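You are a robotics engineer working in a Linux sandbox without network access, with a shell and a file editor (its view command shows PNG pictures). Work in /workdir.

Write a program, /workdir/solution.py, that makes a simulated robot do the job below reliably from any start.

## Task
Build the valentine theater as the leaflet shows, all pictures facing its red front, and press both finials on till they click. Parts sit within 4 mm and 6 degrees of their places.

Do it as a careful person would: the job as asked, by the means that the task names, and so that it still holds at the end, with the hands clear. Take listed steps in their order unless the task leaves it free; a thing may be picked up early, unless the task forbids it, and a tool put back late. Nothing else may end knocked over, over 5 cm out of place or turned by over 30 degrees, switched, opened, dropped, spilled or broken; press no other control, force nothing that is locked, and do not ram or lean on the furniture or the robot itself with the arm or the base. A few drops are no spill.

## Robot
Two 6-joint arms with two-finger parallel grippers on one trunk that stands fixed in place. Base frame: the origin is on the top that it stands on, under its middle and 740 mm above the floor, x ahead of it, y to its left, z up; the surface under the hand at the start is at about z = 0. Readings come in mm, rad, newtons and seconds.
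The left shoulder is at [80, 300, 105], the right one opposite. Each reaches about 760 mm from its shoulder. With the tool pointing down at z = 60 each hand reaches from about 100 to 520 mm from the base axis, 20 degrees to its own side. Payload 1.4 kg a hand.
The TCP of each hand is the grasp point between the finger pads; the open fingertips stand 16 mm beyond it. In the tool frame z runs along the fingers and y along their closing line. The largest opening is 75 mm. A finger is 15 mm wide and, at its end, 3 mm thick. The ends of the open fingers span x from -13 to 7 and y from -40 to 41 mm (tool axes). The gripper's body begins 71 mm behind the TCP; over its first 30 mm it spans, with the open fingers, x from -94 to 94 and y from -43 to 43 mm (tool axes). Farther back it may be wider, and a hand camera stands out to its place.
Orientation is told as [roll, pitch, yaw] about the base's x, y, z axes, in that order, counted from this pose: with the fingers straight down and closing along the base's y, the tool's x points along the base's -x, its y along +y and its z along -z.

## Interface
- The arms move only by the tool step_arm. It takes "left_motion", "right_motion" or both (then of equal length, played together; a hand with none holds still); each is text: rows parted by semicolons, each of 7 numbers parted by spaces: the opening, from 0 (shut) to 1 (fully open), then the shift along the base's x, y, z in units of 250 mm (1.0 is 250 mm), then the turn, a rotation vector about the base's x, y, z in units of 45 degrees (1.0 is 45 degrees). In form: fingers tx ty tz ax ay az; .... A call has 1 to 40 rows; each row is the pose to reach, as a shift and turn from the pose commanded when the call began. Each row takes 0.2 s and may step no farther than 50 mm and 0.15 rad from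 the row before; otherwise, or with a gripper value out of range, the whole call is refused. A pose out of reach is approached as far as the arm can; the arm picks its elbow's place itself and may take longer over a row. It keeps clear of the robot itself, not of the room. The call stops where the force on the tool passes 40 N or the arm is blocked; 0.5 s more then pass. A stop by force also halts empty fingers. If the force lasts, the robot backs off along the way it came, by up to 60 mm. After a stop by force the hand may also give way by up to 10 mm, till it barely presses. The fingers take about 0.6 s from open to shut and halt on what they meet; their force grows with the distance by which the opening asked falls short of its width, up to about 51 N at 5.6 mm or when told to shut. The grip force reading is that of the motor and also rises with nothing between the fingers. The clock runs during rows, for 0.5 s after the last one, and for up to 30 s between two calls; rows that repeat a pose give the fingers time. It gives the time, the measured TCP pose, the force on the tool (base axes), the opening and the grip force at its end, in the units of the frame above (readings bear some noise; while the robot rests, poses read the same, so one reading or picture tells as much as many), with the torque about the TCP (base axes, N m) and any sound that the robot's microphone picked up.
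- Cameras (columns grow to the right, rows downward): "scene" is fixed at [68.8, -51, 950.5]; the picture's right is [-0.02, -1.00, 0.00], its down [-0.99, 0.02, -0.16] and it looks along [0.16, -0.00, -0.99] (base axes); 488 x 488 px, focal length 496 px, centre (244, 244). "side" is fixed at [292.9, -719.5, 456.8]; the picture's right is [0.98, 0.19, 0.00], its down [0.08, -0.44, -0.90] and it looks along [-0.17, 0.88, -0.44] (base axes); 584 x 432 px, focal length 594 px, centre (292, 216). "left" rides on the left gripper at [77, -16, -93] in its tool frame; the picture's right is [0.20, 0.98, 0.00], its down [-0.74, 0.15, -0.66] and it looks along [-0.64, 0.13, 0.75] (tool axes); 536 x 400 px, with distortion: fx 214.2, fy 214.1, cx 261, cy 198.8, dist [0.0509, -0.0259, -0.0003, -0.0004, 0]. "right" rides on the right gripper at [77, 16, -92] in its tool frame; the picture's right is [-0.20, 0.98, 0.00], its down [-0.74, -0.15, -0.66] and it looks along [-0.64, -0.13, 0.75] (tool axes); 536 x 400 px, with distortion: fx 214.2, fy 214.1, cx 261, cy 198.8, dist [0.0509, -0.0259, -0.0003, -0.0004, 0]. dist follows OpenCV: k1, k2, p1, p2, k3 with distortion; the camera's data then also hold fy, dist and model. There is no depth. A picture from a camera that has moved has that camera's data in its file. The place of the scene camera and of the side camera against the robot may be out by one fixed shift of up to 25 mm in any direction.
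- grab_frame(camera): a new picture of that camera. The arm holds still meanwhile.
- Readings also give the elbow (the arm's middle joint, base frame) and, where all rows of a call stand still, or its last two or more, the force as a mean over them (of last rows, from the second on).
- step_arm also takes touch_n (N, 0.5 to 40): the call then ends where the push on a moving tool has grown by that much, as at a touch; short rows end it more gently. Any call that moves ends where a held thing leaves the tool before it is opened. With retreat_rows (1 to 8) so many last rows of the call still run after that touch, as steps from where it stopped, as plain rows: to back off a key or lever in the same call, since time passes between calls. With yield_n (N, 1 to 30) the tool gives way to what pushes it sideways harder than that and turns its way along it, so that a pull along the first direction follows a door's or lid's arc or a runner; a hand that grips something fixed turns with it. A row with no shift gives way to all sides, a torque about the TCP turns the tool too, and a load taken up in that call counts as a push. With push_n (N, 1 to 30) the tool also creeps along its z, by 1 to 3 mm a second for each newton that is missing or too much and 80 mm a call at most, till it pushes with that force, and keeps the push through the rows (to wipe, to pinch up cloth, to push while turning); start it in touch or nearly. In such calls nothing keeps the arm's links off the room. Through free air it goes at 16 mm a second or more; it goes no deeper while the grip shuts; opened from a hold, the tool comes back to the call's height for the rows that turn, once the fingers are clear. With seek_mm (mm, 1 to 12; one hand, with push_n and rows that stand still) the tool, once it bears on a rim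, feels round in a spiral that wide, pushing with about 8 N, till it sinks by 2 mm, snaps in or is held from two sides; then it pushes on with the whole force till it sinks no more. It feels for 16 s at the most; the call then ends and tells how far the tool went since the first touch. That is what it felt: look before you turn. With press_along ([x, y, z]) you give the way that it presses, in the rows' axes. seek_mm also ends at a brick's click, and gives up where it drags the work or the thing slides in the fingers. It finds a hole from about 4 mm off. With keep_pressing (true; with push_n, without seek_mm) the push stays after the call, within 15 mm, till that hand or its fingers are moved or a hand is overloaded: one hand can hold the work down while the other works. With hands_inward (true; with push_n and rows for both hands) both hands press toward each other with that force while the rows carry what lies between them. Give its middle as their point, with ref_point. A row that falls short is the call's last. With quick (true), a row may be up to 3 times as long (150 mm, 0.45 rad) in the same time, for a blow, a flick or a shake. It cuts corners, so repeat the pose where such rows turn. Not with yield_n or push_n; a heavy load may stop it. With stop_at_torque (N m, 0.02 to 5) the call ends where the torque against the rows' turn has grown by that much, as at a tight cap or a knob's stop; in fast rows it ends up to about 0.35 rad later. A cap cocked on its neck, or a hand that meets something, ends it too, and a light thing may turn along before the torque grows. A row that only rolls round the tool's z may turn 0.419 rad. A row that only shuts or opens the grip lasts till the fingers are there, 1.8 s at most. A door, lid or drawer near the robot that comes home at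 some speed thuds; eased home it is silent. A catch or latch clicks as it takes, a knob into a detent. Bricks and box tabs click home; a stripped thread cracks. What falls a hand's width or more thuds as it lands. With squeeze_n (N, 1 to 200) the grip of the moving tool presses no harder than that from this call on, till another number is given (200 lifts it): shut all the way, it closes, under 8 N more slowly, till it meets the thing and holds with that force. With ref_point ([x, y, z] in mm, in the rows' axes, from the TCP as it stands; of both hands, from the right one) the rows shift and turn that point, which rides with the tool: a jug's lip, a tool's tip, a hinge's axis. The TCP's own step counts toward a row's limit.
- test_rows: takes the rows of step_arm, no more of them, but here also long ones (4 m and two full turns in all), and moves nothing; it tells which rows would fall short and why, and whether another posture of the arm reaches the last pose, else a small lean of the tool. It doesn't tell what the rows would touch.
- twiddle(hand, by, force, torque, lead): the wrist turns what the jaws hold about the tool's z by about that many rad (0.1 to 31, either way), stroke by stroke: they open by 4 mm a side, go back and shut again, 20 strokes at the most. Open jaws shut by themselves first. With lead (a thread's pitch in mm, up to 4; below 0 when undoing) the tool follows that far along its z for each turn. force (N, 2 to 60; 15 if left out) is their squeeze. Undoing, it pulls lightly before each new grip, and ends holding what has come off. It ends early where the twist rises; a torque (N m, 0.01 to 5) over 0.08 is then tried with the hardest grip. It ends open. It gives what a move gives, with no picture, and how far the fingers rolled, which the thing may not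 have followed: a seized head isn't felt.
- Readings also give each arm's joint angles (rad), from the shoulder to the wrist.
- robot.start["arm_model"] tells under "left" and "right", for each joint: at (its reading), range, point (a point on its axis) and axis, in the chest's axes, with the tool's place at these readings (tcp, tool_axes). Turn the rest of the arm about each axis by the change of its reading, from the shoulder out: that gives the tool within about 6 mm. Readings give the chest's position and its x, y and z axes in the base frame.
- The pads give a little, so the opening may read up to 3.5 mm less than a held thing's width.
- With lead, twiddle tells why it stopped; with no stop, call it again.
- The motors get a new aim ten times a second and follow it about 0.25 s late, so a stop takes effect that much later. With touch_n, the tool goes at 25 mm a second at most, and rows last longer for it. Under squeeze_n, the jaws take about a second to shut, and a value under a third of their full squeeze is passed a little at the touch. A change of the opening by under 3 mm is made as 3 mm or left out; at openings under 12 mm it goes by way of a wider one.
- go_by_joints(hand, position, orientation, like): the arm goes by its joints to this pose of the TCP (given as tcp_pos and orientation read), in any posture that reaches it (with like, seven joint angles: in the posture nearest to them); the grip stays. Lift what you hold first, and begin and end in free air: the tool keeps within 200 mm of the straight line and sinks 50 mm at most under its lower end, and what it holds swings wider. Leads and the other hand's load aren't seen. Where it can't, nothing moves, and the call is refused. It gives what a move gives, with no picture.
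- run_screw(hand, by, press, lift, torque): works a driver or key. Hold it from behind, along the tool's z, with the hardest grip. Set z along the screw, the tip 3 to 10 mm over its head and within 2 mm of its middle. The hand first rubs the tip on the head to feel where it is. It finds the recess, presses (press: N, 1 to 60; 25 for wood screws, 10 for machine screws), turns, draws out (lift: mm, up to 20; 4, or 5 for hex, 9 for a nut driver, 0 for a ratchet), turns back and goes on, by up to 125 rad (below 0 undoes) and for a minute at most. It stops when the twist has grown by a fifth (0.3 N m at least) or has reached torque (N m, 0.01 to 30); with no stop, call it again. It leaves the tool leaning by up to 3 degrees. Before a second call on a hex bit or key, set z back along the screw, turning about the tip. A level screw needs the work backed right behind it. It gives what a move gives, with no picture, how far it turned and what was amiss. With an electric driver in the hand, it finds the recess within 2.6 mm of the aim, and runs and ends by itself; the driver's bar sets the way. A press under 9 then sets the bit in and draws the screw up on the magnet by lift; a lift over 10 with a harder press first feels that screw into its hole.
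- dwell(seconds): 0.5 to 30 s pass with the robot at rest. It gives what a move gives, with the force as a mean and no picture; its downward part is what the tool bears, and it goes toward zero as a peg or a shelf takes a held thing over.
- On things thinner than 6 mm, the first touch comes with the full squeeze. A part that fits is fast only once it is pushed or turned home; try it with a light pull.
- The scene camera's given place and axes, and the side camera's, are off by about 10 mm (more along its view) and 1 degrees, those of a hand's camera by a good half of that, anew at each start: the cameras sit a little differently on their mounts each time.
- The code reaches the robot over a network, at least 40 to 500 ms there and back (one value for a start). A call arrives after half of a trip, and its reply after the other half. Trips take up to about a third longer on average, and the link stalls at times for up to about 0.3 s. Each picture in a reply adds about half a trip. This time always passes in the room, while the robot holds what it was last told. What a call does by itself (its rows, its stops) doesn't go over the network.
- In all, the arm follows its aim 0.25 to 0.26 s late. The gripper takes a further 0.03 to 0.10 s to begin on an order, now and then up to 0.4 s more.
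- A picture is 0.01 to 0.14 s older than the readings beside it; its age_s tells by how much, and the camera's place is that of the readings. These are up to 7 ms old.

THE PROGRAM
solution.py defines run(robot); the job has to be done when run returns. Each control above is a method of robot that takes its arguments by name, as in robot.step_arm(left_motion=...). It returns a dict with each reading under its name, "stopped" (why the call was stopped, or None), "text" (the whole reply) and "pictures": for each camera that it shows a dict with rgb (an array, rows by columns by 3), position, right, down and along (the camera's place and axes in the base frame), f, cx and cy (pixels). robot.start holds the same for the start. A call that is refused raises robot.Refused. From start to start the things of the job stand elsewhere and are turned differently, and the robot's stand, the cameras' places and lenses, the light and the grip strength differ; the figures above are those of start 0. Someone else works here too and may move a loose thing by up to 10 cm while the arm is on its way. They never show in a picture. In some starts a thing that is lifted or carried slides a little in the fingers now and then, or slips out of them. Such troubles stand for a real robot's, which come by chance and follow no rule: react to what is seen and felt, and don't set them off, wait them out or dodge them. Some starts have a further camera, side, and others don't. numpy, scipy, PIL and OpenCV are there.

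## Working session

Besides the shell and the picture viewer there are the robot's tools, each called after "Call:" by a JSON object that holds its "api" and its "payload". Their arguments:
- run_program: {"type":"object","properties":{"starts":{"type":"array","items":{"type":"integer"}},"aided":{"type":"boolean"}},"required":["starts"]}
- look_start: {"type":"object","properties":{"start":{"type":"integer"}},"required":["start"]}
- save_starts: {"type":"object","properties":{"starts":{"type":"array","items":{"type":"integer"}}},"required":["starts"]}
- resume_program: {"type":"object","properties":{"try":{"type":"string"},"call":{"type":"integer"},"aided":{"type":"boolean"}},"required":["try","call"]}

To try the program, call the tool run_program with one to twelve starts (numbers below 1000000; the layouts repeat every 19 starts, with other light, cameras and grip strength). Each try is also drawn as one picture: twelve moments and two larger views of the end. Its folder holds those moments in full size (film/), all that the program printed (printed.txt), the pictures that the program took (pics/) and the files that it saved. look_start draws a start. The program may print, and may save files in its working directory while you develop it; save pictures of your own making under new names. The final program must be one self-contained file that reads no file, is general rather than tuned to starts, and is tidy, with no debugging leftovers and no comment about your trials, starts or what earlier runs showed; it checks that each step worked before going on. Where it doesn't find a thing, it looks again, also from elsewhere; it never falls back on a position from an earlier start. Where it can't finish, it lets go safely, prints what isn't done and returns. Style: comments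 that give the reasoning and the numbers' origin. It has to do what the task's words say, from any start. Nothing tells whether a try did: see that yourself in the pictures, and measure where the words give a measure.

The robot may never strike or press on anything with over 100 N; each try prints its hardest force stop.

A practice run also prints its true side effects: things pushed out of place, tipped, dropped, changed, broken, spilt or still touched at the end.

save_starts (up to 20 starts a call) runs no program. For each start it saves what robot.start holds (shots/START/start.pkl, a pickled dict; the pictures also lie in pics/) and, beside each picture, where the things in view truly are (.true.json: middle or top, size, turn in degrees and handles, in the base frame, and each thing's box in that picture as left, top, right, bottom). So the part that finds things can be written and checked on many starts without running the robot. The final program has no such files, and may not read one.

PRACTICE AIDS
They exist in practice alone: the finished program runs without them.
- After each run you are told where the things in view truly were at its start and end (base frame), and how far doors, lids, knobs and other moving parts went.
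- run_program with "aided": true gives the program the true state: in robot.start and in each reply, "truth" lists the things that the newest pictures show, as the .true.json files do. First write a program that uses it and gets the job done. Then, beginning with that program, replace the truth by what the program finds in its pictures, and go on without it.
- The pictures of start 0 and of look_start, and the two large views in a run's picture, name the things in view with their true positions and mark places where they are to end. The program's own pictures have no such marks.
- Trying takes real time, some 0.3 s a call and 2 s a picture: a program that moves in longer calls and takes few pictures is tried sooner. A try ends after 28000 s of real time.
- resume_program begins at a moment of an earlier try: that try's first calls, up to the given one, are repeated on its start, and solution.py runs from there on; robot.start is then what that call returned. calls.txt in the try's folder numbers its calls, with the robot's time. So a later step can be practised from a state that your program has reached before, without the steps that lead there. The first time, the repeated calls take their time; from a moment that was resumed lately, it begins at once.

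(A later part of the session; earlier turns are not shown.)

```bash
cd /workdir; cat src/k_job.py | head -420
```

```text
# ---------------------------------------------------------------- the job

STEPS = ('wall_a', 'wall_b', *CARDS, 'roof', 'finial_a', 'finial_b', 'cat', 'heart')  # as in the leaflet
SHEETS = (*CARDS, 'cat', 'heart')
# The parts that have no holder: their colour, the poses that they can lie in, and two points of theirs by
# which poses are told apart.
FINIAL = ('gold', [shift(0, 0, BOARD_TOP)] + [lying(a) for a in range(0, 360, 15)], [(0, 0, 0), (0, 0, 34)])
LOOSE = dict(roof=('red', [pose(rz(a), (0, 0, BOARD_TOP)) for a in range(-90, 90, 3)], [(66, 80, 0), (-66, -80, 0)]),
             finial_a=FINIAL, finial_b=FINIAL)
# Offsets (x, y, turn in degrees) to try when a part stays on its slot's rim, which takes it from about 1 mm off.
PECKS = np.array([(0, 0, 0), (0, 0, 0), (0.8, 0.6, 0), (-0.8, -0.6, 0), (0.8, -0.6, 0.5), (-0.8, 0.6, -0.5),
                  (1.6, 1.3, 0), (-1.6, -1.3, 0), (1.6, -1.3, 0), (-1.6, 1.3, 0)])
# How a part may have moved since it was seen: in the fingers, on the board, as it was let go, and in a fall.
SLID, PUSHED = spread((3, 0.7, 3), (1.5, 4, 1.5)), spread((3, 3, 0), (0, 0, 3))
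RELEASED, FALLEN = spread((1, 1, 3), (2, 2, 1)), spread((6, 6, 3), (3, 3, 5))
SEATED = spread((0.35, 0.35, 0.15), (0.15, 0.15, 0.3))  # a part's play in its seat
# A sheet sways by up to LEAN degrees in its holder, whose slot is 12 mm deep and 1 mm wider than it.
LEAN, LEANT = 4.7, spread((0.3, 0.3, 0), (0, 2, 0.2))
PEG = np.array([0, PEG_Y - WALL_Y, 138])  # on a wall: the pads' middle, when the fingertips hold it by its peg


class Place:
    """Where a part is to go: its possible poses as the belief has them now, the things that these depend on,
    and how far above them it first meets a rim."""

    def __init__(self, poses, anchors, depth):
        self.poses, self.anchors, self.depth = poses, anchors, depth
        self.rise, self.resting = depth + 13, anchors == ['board']

    def way_out(self, T):
        """The tool's poses on its way off a part that it has put here."""
        return from_above(T)[::-1] if self.resting else withdrawal(T)


def seat_of(belief, part):
    """The part's place in the theater.  The right wall is turned round, so that its grooves face inward."""
    at = belief.pose

    def across(x, y, z):
        """The frame midway between this point of the left wall and its mirror image on the right one."""
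        left, right = apply(at('wall_b'), (x, y, z)), apply(at('wall_a'), (-x, y, z))
        return pose(rz(math.atan2(right[0] - left[0], left[1] - right[1]) / DEG), (left + right) / 2)

    height, walls = WALL_TOP - SLOT_FLOOR, ['wall_a', 'wall_b']
    if part in walls:
        T = shift(MIDDLE, WALL_Y, SLOT_FLOOR) if part == 'wall_b' else pose(rz(180), (MIDDLE, -WALL_Y, SLOT_FLOOR))
        return Place(lambda: [at('stage') @ T], ['stage'], STAGE_TOP - SLOT_FLOOR)
    if part in CARDS:
        x, depth = GROOVE_STEP * (2 - CARDS.index(part)), WALL_TOP - STAGE_TOP
        return Place(lambda: [across(x, -0.8, height) @ shift(0, 0, -depth)], walls, depth)
    if part == 'roof':
        return Place(lambda: [across(0, PEG_Y - WALL_Y, height) @ pose(rz(a)) for a in (0, 180)], walls, 18)
    if part == 'cat':
        return Place(lambda: [at('stage') @ shift(-70.05, -30, SLOT_FLOOR)], ['stage'], STAGE_TOP - SLOT_FLOOR)
    if part == 'heart':  # the roof may lie either way round, but the heart is to face the front
        turn = 180 * (at('roof')[0, :3] @ at('stage')[0, :3] < 0)
        return Place(lambda: [at('roof') @ pose(rz(turn), (0, 0, 4.5))], ['roof'], 15.5)
    wall, peg = 'wall_b' if part == 'finial_a' else 'wall_a', (0, PEG_Y - WALL_Y, ROOF_TOP - SLOT_FLOOR)
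    return Place(lambda: [pose(rz(a), apply(at(wall), peg)) for a in range(0, 360, 15)], [wall], 13.5)


def grounded(part, T):
    """The pose T, raised or lowered onto the board or the table; over the board's edge, in between."""
    marks = apply(T, LOOSE[part][2])
    share = np.clip(off_board(marks.mean(0)) / (0.4 * norm(np.subtract(*marks))), 0, 1)
    foot = 0 if T[2, 2] > 0.5 else lying(0)[2, 3] - BOARD_TOP
    return pose(T[:3, :3], (*T[:2, 3], BOARD_TOP * (1 - share) + foot))


def landed(belief, part, T):
    """Where a part comes to rest that falls straight down from T.  The roof tips till its middle is lowest."""
    foot = 0.95 * SHAPES[part].cloud[SHAPES[part].cloud[:, 2] == 0]  # on its very rim it would not stay
    blocks = Blocks([(belief.pose(name), ranges) for name in belief.things() if name != part
                     for ranges in SHAPES[name].boxes[:1 if name == 'room' else None]])
    falls = (blocks.distance(apply(T, foot)[:, None] - np.outer(np.arange(600), (0, 0, 1))) < 0.5).argmax(1)
    if part != 'roof':
        return shift(0, 0, -falls.min()) @ T
    x, y, z = apply(T, foot).T
    plane = linprog((0, 0, 1), -np.c_[x - T[0, 3], y - T[1, 3], np.ones(len(x))], falls - z, bounds=(None, None)).x
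    return pose(rot(np.arctan((plane[1], -plane[0], 0))) @ rz(heading(T)), (*T[:2, 3], plane[2]))


def rest_at(belief, part, T, grasp):
    """A place on the board, in the open or in one of the holders there, which are 12 mm high.  With a finial
    it is the tool that goes as planned, however the finial has turned in the fingers."""
    holders = Blocks([(np.eye(4), ranges) for ranges in SHAPES['board'].boxes[1:]])
    by_tool = part.startswith('finial')
    return Place(lambda: [T @ grasp.T @ belief.value[part] if by_tool and part in belief.holder else T], ['board'],
                 12 * (part not in LOOSE and holders.distance(apply(T, SHAPES[part].cloud)).min() < 2))


def swung(belief, part):
    """A finial turns easily about its ball, on the board and in the fingers: that move, for finials only."""
    if not part.startswith('finial'):
        return []
    if part in belief.holder:
        return [([part], spread(0.5, 9))]
    lever = carry(-BALL_Z * belief.pose(part)[:3, 2])
    return [([part], lever @ spread((1.5, 1.5, 0), (0, 0, 12)) @ lever.T)]


def tipped(end, degrees, inset):
    """A wall, against its level pose: tipped about its foot's corner at this end (1 or -1), and set back from there."""
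    return shift(end * (62 - inset), 0, 0) @ pose(ry(end * degrees)) @ shift(-end * 62, 0, 0)


class Job:
    def __init__(self, robot):
        self.belief = Belief()
        self.hands = Hands(robot, self.belief)
        self.eyes = Eyes(self.hands)
        self.built = ['stage']
        # Where to begin looking for the loose parts: the free patches left and right of the stage's front.
        self.last_seen = {part: np.array([-90.0, 200 if part == 'roof' else -125]) for part in LOOSE}
        self.missed_at = np.full(2, np.inf)
        self.taken = None  # how the held part sat in the fingers at first
        self.setbacks = 0  # with the part at hand

    def prepare(self):
        for hand in SIDE:
            self.eyes.rise(hand)
        find_board(self.belief, self.hands.robot)
        for hand in SIDE:
            self.eyes.calibrate(hand)
            self.clear_away(hand)

    def clear_away(self, *hands):
        """Parks these hands, or both: high up, and as far as there is room swung outward, off the other arm's way
        and the scene camera's view.  A hand that has no free way is tried again after the other."""
        belief = self.belief
        for hand in hands or (*SIDE, 'left'):
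            stands = np.array([(SIDE[hand] * swing, -0.25, 1.5, 1.17, 0, 0) for swing in (0.65, 0.9, 0.4, 0.1, -0.2)])
            room = np.minimum(self.hands.space(hand).clearance(stands), 40)
            T = Links(belief.value[hand + ' base'], stands[room.argmax()]).tool()
            if norm(gap(T, belief.tool(hand))[:3]) > 30:
                with contextlib.suppress(Trouble):
                    self.hands.travel(hand, T)

    def spot(self, part, view, radius):
        """Looks for a loose part by its colour, round where it was last seen.  Tells whether it is as believed,
        as far as this view shows; if not, it is moved in the belief, or forgotten."""
        belief, (colour, rests, marks) = self.belief, LOOSE[part]
        others = {name: body for name, body in belief.bodies(view.name).items() if name != part}
        was, size = belief.value.get(part), 2 if part == 'roof' else 1

        def scan(middle, reach, step, *more):
            """The scores of its poses round middle, and the best pose."""
            poses = [grounded(part, shift(*middle, 0) @ rest) for rest in rests] + list(more)
            poses = [shift(*-middle, 0) @ T for T in poses]
            scores = cover(view, others, SHAPES[part].solids, colour, poses, middle, reach, step * size)
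            k, *cell = np.unravel_index(scores.argmax(), scores.shape)
            x, y = middle + step * size * (np.array(cell) - len(scores[0]) // 2)
            return scores, grounded(part, shift(x, y, 0) @ poses[k])

        _, roughly = scan(self.last_seen[part], radius, np.clip(radius / 70, 1.5, 2.2))
        scores, T = scan(apply(roughly, marks).mean(0)[:2], 18, 0.8)
        if was is not None:
            stays = scan(apply(was, marks).mean(0)[:2], 18, 0.8, was)[0][-1]
            stays = stays[(slice(len(stays) // 2 - 3, len(stays) // 2 + 4),) * 2].max()
            shown = bare(view, apply(was, SHAPES[part].cloud), others)[0].mean()
            twins = [was, was @ pose(rz(180))]  # the roof looks the same either way round
            near = any(np.linalg.norm(apply(T, marks) - apply(twin, marks), axis=1).max() < 8 for twin in twins)
            if stays < 0.45 or not near: say('spot?', part, view.name, 'stays %.2f shown %.2f best %.2f' % (stays, shown, scores.max()), near)  #dev
            if (near or scores.max() < max(0.35, stays + 0.05)) and stays > 0.4 * shown - 0.1:
                return True
        belief.forget(part)
        say('spot', part, view.name, round(float(scores.max()), 2), T[:3, 3], round(heading(T)), 'lying' if T[2, 2] < 0.5 else '')
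        if scores.max() > 0.35:
            # It may lean on something: a finial on the board's edge, the roof on whatever is under it.
            leans = abs(off_board(apply(T, marks).mean(0))) < norm(np.subtract(*marks)) / 2
            if part == 'roof':
                T = landed(belief, part, shift(0, 0, 30) @ T)
                leans = leans or T[2, 2] < 0.9999
            belief.put(part, T, spread((2.5, 2.5, 0.1 + leans), (0.1 + 2 * leans, 0.1 + 2 * leans, 10 / size ** 2)))
            belief.see([view], [part])
            self.last_seen[part] = apply(belief.pose(part), marks).mean(0)[:2]
        return False

    def lies_loose(self, part):
        """Whether the part has no holder and isn't on top of the theater."""
        return part in LOOSE and (part not in self.belief.value or self.belief.pose(part)[2, 3] < WALL_TOP - 10)

    def survey(self):
        """With both arms out of the way, looks from above at what may have been moved."""
        self.clear_away()
        belief, views = self.belief, self.eyes.look('scene')
        for part in SHEETS:
            if part in belief.value and part not in self.built:
                belief.loosen([part], LEANT / 9)
        self.eyes.follow(views, (self.built, PUSHED), (self.built, 10 * PUSHED))
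        for part in filter(self.lies_loose, LOOSE):
            for radius in (150, 320):
                self.spot(part, views[0], radius)
                if part in belief.value:
                    break

    def search(self, part):
        """Looks with the hands' cameras for a part that the scene camera doesn't show."""
        for hand in (*SIDE, *SIDE):
            for T in self.eyes.vantages(hand, np.r_[self.last_seen[part], 20], (260, 320), 50, 2):
                with contextlib.suppress(Trouble):
                    self.hands.travel(hand, T, margin=40)
                    views = self.eyes.look(hand)
                    self.belief.see(views)
                    self.spot(part, views[0], 150)
                if part in self.belief.value:
                    return
            self.clear_away(hand)
        raise Trouble(f'the {part} is nowhere in sight')

    def sight(self, part, hand):
        """Makes sure, with the hand that is about to touch it, where the part is."""
        views, T = self.eyes.look(hand), self.belief.pose(part)
        moves = [([part], PUSHED)] + [([part], FALLEN)] * (part == 'roof') + swung(self.belief, part)
        if part in SHEETS:  # seen edge on, a sheet shows other edges if it leans the other way
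            poses = [pose(rz(heading(T)) @ ry(lean), T[:3, 3]) for lean in (-LEAN, 0, LEAN)]
            moves = [([part], LEANT)] + [([part], LEANT / 4, P) for P in poses]
        fits = self.eyes.follow(views, *moves)
        say('approach', part, np.round(fits[part], 2), tw(gap(self.belief.pose(part), T)))
        # The hand's shadow can hide the colour, so a part that was found again at the same place is trusted.
        where = self.last_seen.get(part)
        doubtful = self.lies_loose(part) and not (fits[part][0] > 0.5 and fits[part][1] > 20)
        if doubtful and norm(where - self.missed_at) > 5 and not self.spot(part, views[0], 25):
            self.missed_at = where
            raise Trouble(f'the {part} is not where it was seen')

    def sweep(self, part, hand, tools):
        self.hands.fingers(hand, Planner.FORK)
        self.hands.travel(hand, tools[0])
        self.sight(part, hand)
        self.hands.settle(hand, tools[1], 1.0, 1.0)
        self.hands.slide(hand, *tools[2:], step=3)
        self.belief.forget(part)
        self.last_seen[part] = tools[-1][:2, 3]

    def take(self, part, hand, grasp):
        belief, hands = self.belief, self.hands
        hands.fingers(hand, grasp.opening)
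        hands.travel(hand, from_above(belief.pose(part) @ grasp.T)[0])
        for k in (1, 2):
            self.sight(part, hand)
            way = from_above(belief.pose(part) @ grasp.T)
            hands.settle(hand, way[k - 1], 1.5, 1.0)
            hands.settle(hand, way[k], 1.0, 0.7)
        T = inv(belief.tool(hand)) @ belief.pose(part)
        width = hands.fingers(hand, 0, squeeze_n=grasp.squeeze)
        say('width', width, hands.reply[hand + '_grasp_force'], hands.reply[hand + '_ft_force'], tw(gap(T, inv(grasp.T))))
        if not max(1.0, grasp.width - 4 - 20 * grasp.rough) < width < grasp.width + 3 + 8 * grasp.rough:
            hands.fingers(hand, grasp.opening)
            if part in LOOSE:
                belief.forget(part)
            raise Trouble(f'the fingers closed to {width:.0f} mm on the {part}')
        # The pads center the part between them, and turn a plate flat against them.
        x, _, z = apply(T, grasp.spot)
        ball = part.startswith('finial')
        R = T[:3, :3] if ball else rot(np.cross(T[:3, :3] @ grasp.T[:3, 1], (0, 1, 0))) @ T[:3, :3]
        belief.holder[part] = hand
        belief.set(part, pose(R, (x, 0, z)) @ inv(shift(*grasp.spot)), spread(0, 0))
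        belief.loosen([part], spread((0.9, 0.3, 0.9), (0.6, 0.8, 0.6)) + ball * spread(0, 1)
                      + grasp.rough * spread((2, 0.5, 0.5), (2, 2, 12)))
        self.taken = belief.value[part]

    def slips(self, part):
        """The ways in which the held part may have moved: a little any way, or well down in the fingers."""
        down, doubt = self.belief.tool(self.belief.holder[part])[2, :3], SLID / 4
        doubt[:3, :3] += 4 ** 2 * np.outer(down, down)
        depths = range(0, 40 if part.startswith('wall') else 16, 8)
        sunk = [([part], doubt, self.belief.sunk(part, self.taken, mm)) for mm in depths]
        return [([part], SLID)] + (swung(self.belief, part) or sunk)

    def caught_by_peg(self, part):
        """Tells whether a wall has just slid so far that the fingers have shut on its 7 mm peg, and notes that."""
        belief = self.belief
        above = PEG[2] - apply(inv(belief.value[part]), PADS)[2]
        if not (part.startswith('wall') and belief.opening[belief.holder[part]] < 9.5 and above > 8):
            return False
        T = belief.sunk(part, belief.value[part], above)
        self.taken = belief.value[part] = shift(0, -apply(T, PEG)[1], 0) @ T
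        belief.loosen([part], SLID + spread(0, 3))
        return True

    def draw_out(self, part, hand):
        """Lifts the held part straight up till it is clear of all, and looks how it sits in the fingers."""
        belief, space, start = self.belief, self.hands.space(hand), self.belief.pose(part)
        cloud = apply(start, SHAPES[part].cloud)
        up = next((up for up in range(2, 150, 4) if space.blocks.distance(cloud + (0, 0, up)).min() > 10), 26)
        self.hands.slide(hand, self.hands.raised(hand, shift(0, 0, min(up, 26)) @ belief.tool(hand), max(up - 14, 12)))
        if self.caught_by_peg(part):  # a poor hold, and the wall has hardly left its place
            self.hands.slide(hand, shift(0, 0, min(0, start[2, 3] - belief.pose(part)[2, 3])) @ belief.tool(hand))
            raise Dropped(f'the {part} slid through the fingers')
        before = belief.value[part]  #dev
        self.eyes.follow(self.eyes.look(hand), *self.slips(part))
        say('lifted', up, np.round(self.eyes.fits[part], 2), tw(gap(belief.value[part], before)), belief.opening[hand])

    def bring(self, part, hand, grasp, place):
        """Carries the part over its place and has the other hand look on.  Gives the number of the pose taken."""
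        belief, hands = self.belief, self.hands
        held = copy.copy(grasp)
        held.T = inv(belief.value[part])
        grade, k = Planner(belief, part, place).best_seat(hand, held)
        say('bring', round(grade, 2), k)
        if grade == 0:
            raise Trouble(f'as the {part} is held, its place is out of reach')
        spare = 28 if part.startswith('wall') else 14  # for what the part may slide down on the way
        hands.travel(hand, hands.raised(hand, shift(0, 0, place.rise) @ place.poses()[k] @ held.T, spare), margin=30)

        def rows(trial):
            """How the state shifts the part's corners against what it is to meet."""
            own, foot = trial.rows(part), trial.pose(part)[:3, 3]
            levers = np.c_[[1, 1, 0.5, 25, 25, 50 * (not part.startswith('finial'))]]
            return np.concatenate([(own - carry(foot - trial.pose(anchor)[:3, 3]) @ trial.rows(anchor)) * levers
                                   for anchor in place.anchors])

        tool = shift(0, 0, grasp.short) @ place.poses()[k] @ held.T
        stations = tool, place.way_out(tool)[-1], shift(0, 0, place.rise / 2 - grasp.short) @ tool
        below = [(T, ranges) for T in stations for ranges in hand_boxes(hand, grasp.opening)]
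        mouth = place.poses()[k][:3, 3] + (0, 0, place.depth + 5)
        self.eyes.watch(OTHER[hand], mouth, [([part], SLID), (place.anchors, PUSHED)], rows, below)
        self.check(part)  # while it is still above the pegs, which the middle card clears by only 0.5 mm
        return k

    def feel(self, part, hand, seat, goals, limit, give=0.0):
        """Takes the part through these poses, told against its seat, till it pushes with limit newtons (3, once
        it is down) or stays behind by as much, at 2 N a millimetre.  It gives way sideways by a share of what
        it is pushed aside.  Tells how high it then is, and whether it met anything."""
        belief, hands = self.belief, self.hands
        log = []  #dev
        for goal in goals:
            aside = gap(belief.pose(part), goal) * (1, 1, 0, 1, 1, 1)
            hands.play(hand, hands.line(hand, [nudge(goal, give * aside) @ inv(belief.value[part])], 4))
            height = belief.pose(part)[2, 3] - seat[2, 3]
            behind = belief.pose(part)[2, 3] - goal[2, 3]
            met = hands.lift(hand) > (limit if height > 2.2 else 3) or behind > 0.8 * limit
            log.append((round(float(height), 1), round(float(belief.pose(part)[2, 3] - goal[2, 3]), 1), round(hands.lift(hand), 1)))  #dev
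            if met:
                break
        say('feel', met, log[-9:], 'max', max(f[2] for f in log), tw(gap(belief.pose(part), seat)))
        self.jolt()
        return height, met

    def jolt(self):
        """The stage stands loose, so a touch may have shifted all that is built, and each part within its play."""
        self.belief.loosen(self.built, spread((0.3, 0.3, 0), (0, 0, 0.15)))
        for part in self.built[1:]:
            self.belief.loosen([part], spread((0.1, 0.1, 0), (0.05, 0.03, 0.03)))

    def check(self, part, wide=False):
        """Looks with both hands how the held part and the theater stand to each other; if wide, from above too."""
        self.caught_by_peg(part)
        before = self.belief.value[part]  #dev
        views = self.eyes.look(*SIDE, *['scene'] * wide)
        self.eyes.follow(views, *self.slips(part), *[(self.built, size * PUSHED) for size in (1, 10)[:1 + wide]])
        say('check', np.round(self.eyes.fits[part], 2), 'moved', tw(gap(self.belief.value[part], before)), 'since taken', gap(self.belief.value[part], self.taken)[:3])

    def hover(self, part, hand, goal, rim):
        """Brings the part down to goal.  It may have slid in the fingers, so it goes by steps that would press with
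        7 N at the most.  If it meets the rim early, that tells how far it has slid, and it is lifted again."""
        belief, hands = self.belief, self.hands
        if belief.pose(part)[2, 3] < goal[2, 3] - 3:
            hands.slide(hand, shift(0, 0, goal[2, 3] - belief.pose(part)[2, 3]) @ belief.tool(hand))
        start = belief.pose(part)
        twist = gap(goal, start)
        count = max(1, math.ceil(-twist[2] / 3.5))
        for k in range(1, count + 1):
            shares = np.minimum(1, np.array((3, 3, 1, 3, 3, 3)) * k / count)  # lined up after a third of the way
            hands.slide(hand, nudge(start, twist * shares) @ inv(belief.value[part]))
            if hands.lift(hand) > 4:
                over = apply(belief.pose(part), SHAPES[part].cloud)[:, 2].min() - rim
                say('EARLY', round(over, 1), hands.reply[hand + '_ft_force'])
                belief.value[part] = belief.sunk(part, belief.value[part], np.clip(over, 0, 25))
                belief.loosen([part], SLID)
                self.jolt()
                hands.slide(hand, shift(0, 0, 10) @ belief.tool(hand))
                return False
        return True

    def enter(self, part, hand, place, k):
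        """Gets the part's foot past the rim, by light touches: from some 6 N on it would turn in the fingers.
        The cat, which is held by its edges, turns at any touch.  A wall is as long as its slot, so it goes in
        by the corner nearer the hand, is drawn to the slot's end, and is set level there.
        At a touch the wrist gives away from the arm: a card then slides off the near wall's rim, but drags the
        far wall along, with hardly any force.  So it keeps to the near side of its 0.7 mm of play."""
        belief, hands, depth = self.belief, self.hands, place.depth
        near = -np.sign(inv(belief.value[part])[:2, 2])  # the part's ends toward the hand
        grooved = part in CARDS and not place.resting
        lean = shift(0, 0.35 * near[1] * grooved, 0)
        moves = [(z, lean) for z in np.arange(0, -6.1, -1.2)]
        if part.startswith('wall') and not place.resting:
            lean = tipped(near[0], 4, 3)
            moves = ([(z, lean) for z, _ in moves[:5]]
                     + [(-4.8, tipped(near[0], a, -2.5)) for a in (4, 2.4, 1.6, 0.8, 0)] + moves[5:])

        def over(height, offset=np.eye(4), turn=0):
            return offset @ shift(0, 0, depth + height) @ place.poses()[k] @ pose(rz(turn))

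        for number, (x, y, turn) in enumerate(PECKS * belief.rng.choice((-1, 1), 3)):
            for _ in range(4):
                arrived = self.hover(part, hand, over(8) @ lean, over(0)[2, 3])
                self.check(part, wide=number % 4 == 2)
                if arrived and np.abs(gap(belief.pose(part), over(8) @ lean) * (1, 1, 1, 60, 60, 60)).max() < 3:
                    break
            else:
                raise Trouble(f"the {part} doesn't come to rest over its place")
            say('hover', np.array((x, y, turn)), 'off', tw(gap(belief.pose(part), over(8) @ lean)))
            if depth == 0:
                return
            seat = over(-depth, shift(x, y, 0), turn)
            for height in (5, 3.2, 1.8):
                hands.slide(hand, shift(0, 0, depth + height) @ seat @ lean @ inv(belief.value[part]))
            height, met = self.feel(part, hand, seat, [shift(0, 0, depth + z) @ seat @ T for z, T in moves], 4.5)
            dragged = grooved and norm(gap(belief.pose(part), seat)[:2]) > 2.2
            if not dragged and (not met or height < depth - 3.8):
                return
            hands.play(hand, hands.line(hand, [shift(0, 0, depth + 7 - height) @ belief.tool(hand)], 4))
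        raise Trouble(f"the {part} doesn't go into its place")

    def lower(self, part, hand, place, k, short):
        """Slides the part home, or to short of there.  A part that stops a little higher is askew, and drops home
```

```bash
cd /workdir; sed -n 420,610p src/k_job.py
```

```text
        """Slides the part home, or to short of there.  A part that stops a little higher is askew, and drops home
        once let go.  A card that stops much higher runs beside a groove, and more force would spread the walls."""
        belief, hands = self.belief, self.hands
        for allowed in (2.2, 2.2, 5):
            seat = shift(0, 0, short) @ place.poses()[k]
            now = belief.pose(part)[2, 3] - seat[2, 3]
            heights = [*np.arange(now - 4, 25, -9), *np.arange(min(now - 2, 22), 4.5, -3),
                       *np.arange(min(now - 1, 4), -1.5 if short else -7, -1.5)]
            goals = [shift(0, 0, z) @ seat for z in heights or [0]]
            height, _ = self.feel(part, hand, seat, goals, 4.5 + allowed / 1.5, 0.4)
            eased = shift(0, 0, height) @ seat @ inv(belief.value[part])  # takes the push off
            hands.play(hand, hands.line(hand, [eased]))
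            if -4.5 < height < allowed or place.depth == 0:
                return
            belief.strain(hand)
            if height > 15:
                break
            self.check(part)
            say('lowered', tw(gap(belief.pose(part), place.poses()[k])))
        raise Trouble(f'the {part} stops {height:.0f} mm above its place')

    def press(self, part, hand, place, k):
        """Presses a finial down its peg till it clicks.  The wrist is so soft that an aim straight down would
        drag the theater sideways, so the aim is set off by what each joint gives."""
        belief, hands = self.belief, self.hands
        seat = place.poses()[k]
        self.feel(part, hand, seat, [shift(0, 0, z) @ seat for z in np.arange(5.5, 0, -1.2)], 3)
        tool, drift, clicked = belief.tool(hand), np.zeros(6), False
        for newtons in np.arange(3, 34, 1.5):
            sunk = shift(0, 0, min(0, belief.tool(hand)[2, 3] - tool[2, 3])) @ tool
            hands.play(hand, [nudge(hands.as_read(hand, sunk, newtons * (SERVO + FLEX)), drift)] * 2)
            drift += 0.4 * gap(hands.as_read(hand, sunk, newtons * FLEX), hands.reading[hand]) * (1, 1, 0, 1, 1, 1)
            say('press', newtons, tw(gap(belief.pose(part), seat)), np.array(hands.reply[hand + '_ft_force']), tw(drift))
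            if 'snap' in hands.reply.get('heard', '') or 'click' in hands.reply.get('heard', ''):
                clicked = True
                break
        gone = clicked * (tool[2, 3] - (seat @ inv(belief.value[part]))[2, 3])
        hands.play(hand, hands.line(hand, [shift(0, 0, 0.5 - gone) @ tool], 4))  # takes the push off
        say('eased', tw(gap(belief.pose(part), seat)), np.array(hands.reply[hand + '_ft_force']))
        for _ in range(4):
            self.jolt()
        if not clicked:
            raise Trouble(f"the {part} doesn't click")

    def set_down(self, part, hand, grasp, place):
        belief, hands = self.belief, self.hands
        self.draw_out(part, hand)
        k = self.bring(part, hand, grasp, place)
        mark(self, part + ' over')
        self.enter(part, hand, place, k)
        if part.startswith('finial') and not place.resting:
            self.press(part, hand, place, k)
        else:
            self.lower(part, hand, place, k, grasp.short * (not place.resting))
        belief.put(part, place.poses()[k], SEATED)
        hands.fingers(hand, grasp.opening)
        with contextlib.suppress(Trouble):  # the end of the way out may lie just beyond the arm's reach
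            hands.slide(hand, *place.way_out(belief.tool(hand))[1:])
        mark(self, 'left')
        self.confirm(part, OTHER[hand], place, k)

    def confirm(self, part, watcher, place, k):
        """Looks whether a part that was let go has stayed down in its place.  From low down, the edges behind a
        card can pass for its own, so a doubt is settled from higher up."""
        belief, resting = self.belief, place.resting
        for sure in (False, True):
            belief.put(part, place.poses()[k], SEATED + resting * PUSHED / 9)
            cloud = apply(belief.pose(part), SHAPES[part].cloud)
            if sure:
                top = np.r_[cloud.mean(0)[:2], cloud[:, 2].max()]
                with contextlib.suppress(Trouble):
                    self.eyes.watch(watcher, top, [([part], RELEASED)], lambda trial: trial.rows(part)[:3],
                                    lowest=top[2] + 100)
            theater = self.built + [part] * (not resting)
            moves = [([part], RELEASED), (theater, PUSHED)] + swung(belief, part) * resting
            fit = self.eyes.follow(self.eyes.look(*SIDE), *moves)[part]
            height = belief.pose(part)[2, 3] - place.poses()[k][2, 3]
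            say('left', part, np.round(fit, 2), tw(gap(belief.pose(part), place.poses()[k])))
            if resting:
                self.last_seen[part] = cloud.mean(0)[:2]
                return
            if height < 3 or fit[0] < 0.4 or part.startswith('finial'):  # a finial has clicked
                self.built.append(part)
                return
        raise Trouble(f'the {part} stands {height:.0f} mm too high')

    def advance(self, part):
        """Brings the part to its seat, or to where it can be taken in a better way."""
        belief = self.belief
        self.survey()
        mark(self, part)
        if part not in belief.value:
            self.search(part)
        seat = seat_of(belief, part)
        planner = Planner(belief, part, seat)
        plan = planner.plan()
        if plan is None and part.startswith('finial'):
            say('PLAN sweep')
            return self.sweep(part, *planner.sweep())
        if plan is None:
            raise Trouble(f'no hand can bring the {part} to its place')
        hand, grasp, rest = plan
        say('PLAN', part, hand, desc(grasp), grasp.short, grasp.rough, None if rest is None else (rest[:2, 3], round(heading(rest))), planner.note)
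        self.take(part, hand, grasp)
        source = rest_at(belief, part, belief.pose(part), grasp)
        # If it won't go to its place as it is held, it is put back, to be taken anew.
        for place in [seat if rest is None else rest_at(belief, part, rest, grasp)] * 3 + [source] * 2:
            try:
                return self.set_down(part, hand, grasp, place)
            except Dropped as trouble:
                self.report(trouble)
                return self.recover(part, hand, grasp, seat, source)
            except Trouble as trouble:
                if part not in belief.holder:
                    raise
                self.report(trouble)
        self.let_go(part, hand, grasp.opening)
        raise Trouble(f'the {part} could not be put back')

    def recover(self, part, hand, grasp, seat, source):
        """Looks for a part that has slipped out: right under the hand, in its seat, and where it came from."""
        belief, hands = self.belief, self.hands
        mark(self, 'dropped')
        T = landed(belief, part, belief.pose(part))
        places = [P for P in (*seat.poses()[:2], *source.poses())
                  if norm(gap(P, T)[:2]) < 10 and abs(gap(P, T)[5]) < 0.2]
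        belief.put(part, T, RELEASED)
        hands.fingers(hand, grasp.opening)
        self.back_off()
        views = self.eyes.look(*SIDE, 'scene')
        moves = ([part], FALLEN), *[([part], RELEASED, P) for P in places], (self.built, PUSHED)
        fit = self.eyes.follow(views, *moves)[part]
        say('recover', np.round(fit, 2), T[:3, 3], tw(gap(belief.pose(part), T)))
        self.last_seen[part] = apply(belief.pose(part), SHAPES[part].cloud).mean(0)[:2]
        off = min(norm(gap(belief.pose(part), P) * (1, 1, 1, 40, 40, 40)) for P in seat.poses())
        if fit[0] < 0.35:
            belief.forget(part)
        elif off < 2.5 and not part.startswith('finial'):
            self.built.append(part)

    def let_go(self, part, hand, opening):
        """Lowers the held part till it touches something, and leaves it there."""
        belief, hands = self.belief, self.hands
        height = apply(belief.pose(part), SHAPES[part].cloud)[:, 2].min()
        with contextlib.suppress(Trouble):
            hands.play(hand, hands.line(hand, [shift(0, 0, -height) @ belief.tool(hand)]), touch_n=8)
        belief.put(part, belief.pose(part), PUSHED + RELEASED)
        hands.fingers(hand, opening)

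    def back_off(self):
        """Takes a hand that is close to things up from them."""
        for hand in SIDE:
            if self.hands.space(hand).clearance(self.belief.angles_for(hand, self.belief.tool(hand)))[0] < 8:
                with contextlib.suppress(Trouble):
                    self.hands.slide(hand, shift(0, 0, 22) @ self.belief.tool(hand))

    def build(self, part):
        """Tells whether the part got to its seat."""
        self.setbacks = 0
        for _ in range(12):
            if part in self.built or part not in (*LOOSE, *self.belief.value) or self.setbacks > 10:
                break
            try:
                self.advance(part)
            except Trouble as trouble:
                self.report(trouble)
                self.back_off()
        return part in self.built

    def report(self, trouble):
        self.setbacks += 1
        say('trouble', trouble)
        print(f'Setback: {trouble}.')


def run(robot):
    job = Job(robot)
    try:
        job.prepare()
        # Up to the roof, each part would shut out the one before it.  The last four stand by themselves, so one
        # that can't be got at is tried again when the others are out of its way.
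        for part in STEPS + STEPS[-4:]:
            if not job.build(part) and 'roof' not in job.built:
                break
            say('cpu', round(time.process_time()))
        job.clear_away()
    except Trouble as trouble:
        job.report(trouble)
    missing = [part for part in STEPS if part not in job.built]
    print('Not in place: ' + ', '.join(missing) if missing else 'The theater is built.')
```

```bash
cd /workdir; cat src/g_hands.py src/f_space.py
```

```text
# ---------------------------------------------------------------- moving and looking

class Trouble(Exception):
    """A step didn't work."""


class Dropped(Trouble):
    """A part has left the fingers."""


ROW = np.r_[[250.0] * 3, [45 * DEG] * 3]  # the units of step_arm's rows
OPEN = 75.0


def tool_reading(reply, hand):
    """The tool's pose as the motors have it, in the robot's base frame."""
    return pose(Rotation.from_euler('xyz', reply[hand + '_orientation']).as_matrix() @ DOWN, reply[hand + '_tcp_pos'])


def straight(start, end, step=6.0):
    """Poses along the straight line from start to end, about step mm apart."""
    twist = gap(end, start)
    count = 1 + int(max(norm(twist[:3]), 300 * norm(twist[3:])) / step)
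    return [nudge(start, twist * (k + 1) / count) for k in range(count)]


class Hands:
    """Moves the hands to true poses in the board's frame, and keeps the belief up to date."""

    def __init__(self, robot, belief):
        self.robot, self.belief = robot, belief
        self.reading, self.reply = {}, None
        self.note(robot.start)
        self.aim = dict(self.reading)  # what the next call's rows count from, in the terms of the readings
        self.grip = dict(left=OPEN, right=OPEN)
        self.lenses = {hand: View(hand + ' camera', robot.start['pictures'][hand]) for hand in SIDE}

    def note(self, reply):
        self.reply = reply
        for hand in SIDE:
            self.reading[hand] = tool_reading(reply, hand)
            self.belief.read_arm(hand, solve(FIRST_JOINT[hand], self.reading[hand]), reply[hand + '_gripper_width'])

    def play(self, hand, aims, **options):
        """Commands these poses, one a row."""
        for k in range(0, len(aims), 40):
            rows = [(self.grip[hand] / OPEN, *gap(T, self.aim[hand]) / ROW) for T in aims[k:k + 40]]
            text = '; '.join(' '.join(f'{v:.5f}' for v in row) for row in rows)
            try:
                self.note(self.robot.step_arm(**{hand + '_motion': text}, **options))
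            except self.robot.Refused as refusal:
                raise Trouble(f'a move of the {hand} hand was refused: {refusal}') from refusal
            self.aim[hand] = aims[k:k + 40][-1]
            empty = self.belief.opening[hand] < 0.8 or 'left the tool' in str(self.reply['stopped'])
            if empty and hand in self.belief.holder.values():
                self.aim[hand] = self.reading[hand]
                raise Dropped(f'a part slipped out of the {hand} hand')
            if self.reply['stopped'] or any('out of reach' in key for key in self.reply):
                self.aim[hand] = self.reading[hand]
                raise Trouble(f'the {hand} hand was stopped: {self.reply["stopped"] or "out of reach"}')

    def glide(self, hand, aims):
        """Plays aims in free air.  The arm comes to rest a little off its aim, about half of it by chance;
        counting the next rows from nearer to where it is makes up for the other half."""
        self.play(hand, aims)
        if not self.touches(hand):
            self.aim[hand] = nudge(self.aim[hand], 0.6 * gap(self.reading[hand], self.aim[hand]))

    def as_read(self, hand, T, give=0.0):
        """What the readings say when the tool truly is at T.  With give (a push in N times the joints' give):
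        where they would have to be aimed for the tool to press straight down there."""
        q = self.belief.angles_for(hand, nudge(T, -self.belief.value[hand + ' slack']))
        return Links(FIRST_JOINT[hand], q - give * Links(FIRST_JOINT[hand], q).jacobian()[2] / 1000).tool()

    def line(self, hand, tools, step=6.0):
        """Aims along straight lines from the present aim through these true poses, about step mm a row."""
        aims = [self.aim[hand]]
        for T in tools:
            aims += straight(aims[-1], self.as_read(hand, T), step)
        return aims[1:]

    def slide(self, hand, *tools, step=6.0):
        """Goes straight through free air."""
        self.glide(hand, self.line(hand, tools, step))

    def settle(self, hand, T, mm=0.4, degrees=0.3, tries=4):
        """Works the tool to T against the joints' friction."""
        for _ in range(tries):
            off = gap(T, self.belief.tool(hand))
            if norm(off[:3]) < mm and norm(off[3:]) < degrees * DEG:
                break
            self.slide(hand, T)

    def space(self, hand, **more):
        """The room for this hand as it is now, with what it holds."""
        belief = self.belief
        held = [apply(belief.value[part], SHAPES[part].cloud) for part in belief.holder if belief.holder[part] == hand]
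        return Space(belief, hand, belief.opening[hand], held[0] if held else None, **more)

    def perch(self, hand, T):
        """The read joint angles for the tool over T, where it has some room, or as much as can be had: an arm
        under way strays by some 10 mm, and what it holds may slide down by more.  Where the arm doesn't reach
        straight up, the way there slants or tilts the tool, both in the plane between the fingers."""
        space, heights = self.space(hand), np.arange(0, 90, 5)
        wanted, best = 40 if hand in self.belief.holder.values() else 24, (-np.inf, None)
        for aside, tilt in itertools.product((0, -0.7, 0.7), (0, -0.004, 0.004)):
            twist = np.r_[(0, 0, 1) + aside * np.cross(T[:3, 1], (0, 0, 1)), tilt * T[:3, 1]]
            Q = np.array([self.belief.angles_for(hand, nudge(T, z * twist)) for z in heights])
            free, room = np.array([leeway(q) for q in Q]), space.clearance(Q + self.belief.error(hand, Q[0]))
            barred = np.maximum.accumulate((free < min(free[0], 0.06)) | (room < min(room[0], 8) - 1))
            worth = np.where(barred, -np.inf, np.minimum(room, wanted) - heights / 20)
            if worth.max() > best[0] + 2:
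                best = worth.max(), Q[worth.argmax()]
            if best[0] > wanted - 6:
                break
        return best[1]

    def way(self, hand, T, margin=16.0):
        return self.space(hand).route(self.perch(hand, self.belief.tool(hand)), self.perch(hand, T), margin)

    def travel(self, hand, T, margin=16.0):
        """Goes round whatever is in the way; out of a tight spot and into one, slowly and in a straight line."""
        margins = sorted({margin, 16.0, 8.0}, reverse=True)
        way = next(filter(None, (self.way(hand, T, least) for least in margins)), None)
        if way is None:
            raise Trouble(f'no free way for the {hand} hand')
        aims = straight(self.aim[hand], Links(FIRST_JOINT[hand], way[0]).tool())
        for a, b in zip(way, way[1:]):
            # Each stretch starts and ends slowly, so that the arm, which trails its aim, cuts no corner.
            # At its fastest a row goes 42 mm or 0.13 rad (0.185 between the axes), within step_arm's limits.
            L = Links(FIRST_JOINT[hand], np.linspace(a, b, 21))
            length = max(np.linalg.norm(np.diff(L.tcp, axis=0), axis=1).max() / 42,
                         np.linalg.norm(np.diff(L.R, axis=0), axis=(1, 2)).max() / 0.185)
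            count = int(20 * length * math.pi / 2) + 2
            shares = (1 - np.cos(math.pi * np.arange(1, count + 1) / count)) / 2
            aims += [Links(FIRST_JOINT[hand], a + (b - a) * share).tool() for share in shares]
        self.glide(hand, aims + straight(aims[-1], Links(FIRST_JOINT[hand], self.belief.angles_for(hand, T)).tool()))

    def lift(self, hand):
        """The upward force on the tool (N)."""
        return self.reply[hand + '_ft_force'][2]

    def touches(self, hand):
        """In free air the force reads 0 with a noise of 0.85 N along each axis."""
        return norm(self.reply[hand + '_ft_force']) > 4.5

    def raised(self, hand, T, mm):
        """The tool pose T made higher by up to mm, as far as the arm reaches."""
        poses = (shift(0, 0, z) @ T for z in np.arange(mm, 0, -3))
        return next((U for U in poses if leeway(self.belief.angles_for(hand, U)) > 0.04), T)

    def fingers(self, hand, opening, **options):
        self.grip[hand] = opening
        self.play(hand, [self.aim[hand]] * 3, **options)
        return self.belief.opening[hand]

    def view(self, camera):
        picture = self.robot.grab_frame(camera=camera)['pictures'][camera]
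        return View(camera + ' camera', picture)

# ---------------------------------------------------------------- keeping clear

REACH = np.array([400, 400, 350, 220, 170, 100])  # about how many mm of the hand a radian of each joint moves


def hand_balls(hand, opening):
    """Balls (x, y, z, radius) that cover a hand, in its tool frame."""
    finger = np.c_[FINGER_CLOUD + (0, opening / 2, 0), np.zeros(len(FINGER_CLOUD))]
    return np.r_[finger, finger * (1, -1, 1, 1), PALM_BALLS, [(80, -16 * SIDE[hand], -110, 27)]]


def hand_boxes(hand, opening):
    """Boxes that cover a hand, in its tool frame."""
    cuts = (15.5, 5, -5, -14, -23, -32, -42, -52, -62)
    back, outer = (np.interp(-np.array(cuts[1:]), -FINGER[:, 0], FINGER[:, k]) for k in (1, 4))
    y = -16 * SIDE[hand]
    fingers = [((x, 7), (-w, w), (z1, z0)) for x, w, z0, z1 in zip(back, outer + opening / 2, cuts, cuts[1:])]
    return fingers + [((-95, 8), (-48, 48), (-92, -59)), ((-95, -10), (-33, 33), (-205, -92)),
                      ((-10, 60), (-25, 25), (-136, -104)), ((56, 104), (y - 24, y + 24), (-134, -86))]


class Blocks:
    """A set of boxes, each given as (pose, ranges)."""

    def __init__(self, boxes):
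        ranges = np.array([ranges for _, ranges in boxes], float)
        self.axes = np.concatenate([T[:3, :3] for T, _ in boxes], 1).astype(np.float32)
        self.middles = (np.array([T[:3, 3] @ T[:3, :3] for T, _ in boxes]) + ranges.mean(2)).ravel().astype(np.float32)
        self.halves = (np.diff(ranges).ravel() / 2).astype(np.float32)

    def distance(self, points):
        """From each point to the nearest box."""
        local = points.reshape(-1, 3).astype(np.float32) @ self.axes - self.middles
        out = np.maximum(np.abs(local) - self.halves, 0) ** 2
        return np.sqrt((out[:, 0::3] + out[:, 1::3] + out[:, 2::3]).min(1)).reshape(points.shape[:-1])


class Space:
    """The room that one arm has, with this opening and with the load (points in the tool frame) in its hand.
    Things named in without are left out, and so is the other arm if it is named there."""

    def __init__(self, belief, hand, opening, load=None, without=(), more=()):
        self.belief, self.hand, self.base = belief, hand, belief.value[hand + ' base']
        self.balls = hand_balls(hand, opening)
        if load is not None:
            self.balls = np.r_[self.balls, np.c_[load, np.zeros(len(load))]]
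        other = OTHER[hand]
        boxes = [(belief.pose(name), ranges) for name in belief.things() for ranges in SHAPES[name].boxes
                 if name not in without and belief.holder.get(name) != hand]
        boxes += [(self.base @ inv(FIRST_JOINT[hand]), TRUNK), (belief.value[other + ' base'], ARM_FOOT), *more]
        if other not in without:
            links = belief.links(other)
            boxes += [(belief.tool(other), ranges) for ranges in hand_boxes(other, belief.opening[other])]
            boxes += [(pose(getattr(links, link), start), LINK_BOXES[link])
                      for link, start in (('upper', links.shoulder), ('fore', links.elbow), ('last', links.wrist))]
        self.blocks = Blocks(boxes)
        self.own = Blocks([(np.eye(4), LINK_BOXES['upper'])]), Blocks([(self.base, ARM_FOOT)])

    def clearance(self, Q):
        """The least distance to anything, for each row of true joint angles."""
        L = Links(self.base, np.atleast_2d(Q))
        hand = L.tcp[:, None] + self.balls[:, :3] @ L.R.transpose(0, 2, 1)
        arm = np.stack([L.knuckle, L.knuckle - 55 * L.last[..., 0], (L.shoulder + L.elbow) / 2]
                       + [L.elbow + (L.wrist - L.elbow) * share for share in (0, 0.25, 0.5, 0.75, 1)], 1)
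        near = np.minimum.reduce([self.blocks.distance(hand), self.own[1].distance(hand),
                                  self.own[0].distance((hand - L.shoulder[:, None]) @ L.upper)])
        # The first joint's axis counts too: with the wrist over it, the robot's own solver swings the arm round.
        ahead = ((L.knuckle - self.base[:3, 3]) * L.swing[..., 0]).sum(1)
        return np.minimum.reduce([(near - self.balls[:, 3]).min(1), self.blocks.distance(arm).min(1) - 48, ahead - 45])

    def rating(self, tools):
        """How well the arm can take these tool poses: the least leeway of its joints, and the least clearance."""
        Q = np.array([solve(self.base, T) for T in tools])
        free = min(leeway(q - self.belief.value[self.hand + ' joints']) for q in Q)
        return free, float(self.clearance(Q).min()) if free > 0 else 0.0

    def route(self, start, goal, margin):
        """Joint angles (as read) to go through from start to goal, or None.  Two trees grow toward each other.
        Near either end, where the hand is among things, it is enough not to come closer than it is there."""
        offset = self.belief.error(self.hand, goal) / 2 + self.belief.error(self.hand, start) / 2
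        ends, rng = np.array([start, goal]), self.belief.rng
        least = 0.75 * self.clearance(ends + offset)

        def free(a, b):
            """How far from a to b the way is clear, as a share."""
            shares = np.linspace(0, 1, 2 + int(norm((b - a) * REACH) / 9))[1:]
            for k in range(0, len(shares), 12):
                Q = a + (b - a) * shares[k:k + 12, None]
                needed = np.minimum(margin, (least + 0.1 * np.linalg.norm((Q[:, None] - ends) * REACH, axis=2)).min(1))
                bad = np.flatnonzero(self.clearance(Q + offset) < needed)
                if len(bad):
                    return max(0, k + bad[0] - 1) / len(shares)
            return 1.0

        def grow(tree, toward):
            nearest = min(tree, key=lambda way: norm((way[-1] - toward) * REACH))
            share = free(nearest[-1], toward)
            if share > 0:
                tree.append(nearest + [nearest[-1] + (toward - nearest[-1]) * share])
            return share

        trees = [[start]], [[goal]]
        way = [start, goal] if free(start, goal) == 1 else None
        for k in range(0 if way else 600):
            first, second = trees[k % 2], trees[1 - k % 2]
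            near = first[rng.integers(len(first))][-1]
            if k % 3 == 0:  # upward is where there most often is room
                twist = np.r_[rng.normal((0, 0, 90), 40), rng.normal(0, 0.15, 3)]
                toward = solve(self.base, nudge(Links(self.base, near).tool(), twist))
            else:
                toward = near + (second[0][0] - near) * rng.uniform(0, 0.6)
                toward += rng.normal(size=6) * rng.uniform(0.05, 0.5)
            toward = np.clip(toward, LIMITS[:, 0] + 0.04, LIMITS[:, 1] - 0.04)
            if grow(first, toward) > 0 and grow(second, first[-1][-1]) == 1:
                way = trees[0][-1] + trees[1][-1][-2::-1]
                break
        if way is None:
            return None
        short = [way.pop(0)]
        while way:
            k = next(k for k in range(len(way) - 1, -1, -1) if k == 0 or free(short[-1], way[k]) == 1)
            short, way = short + [way[k]], way[k + 1:]
        return short
```

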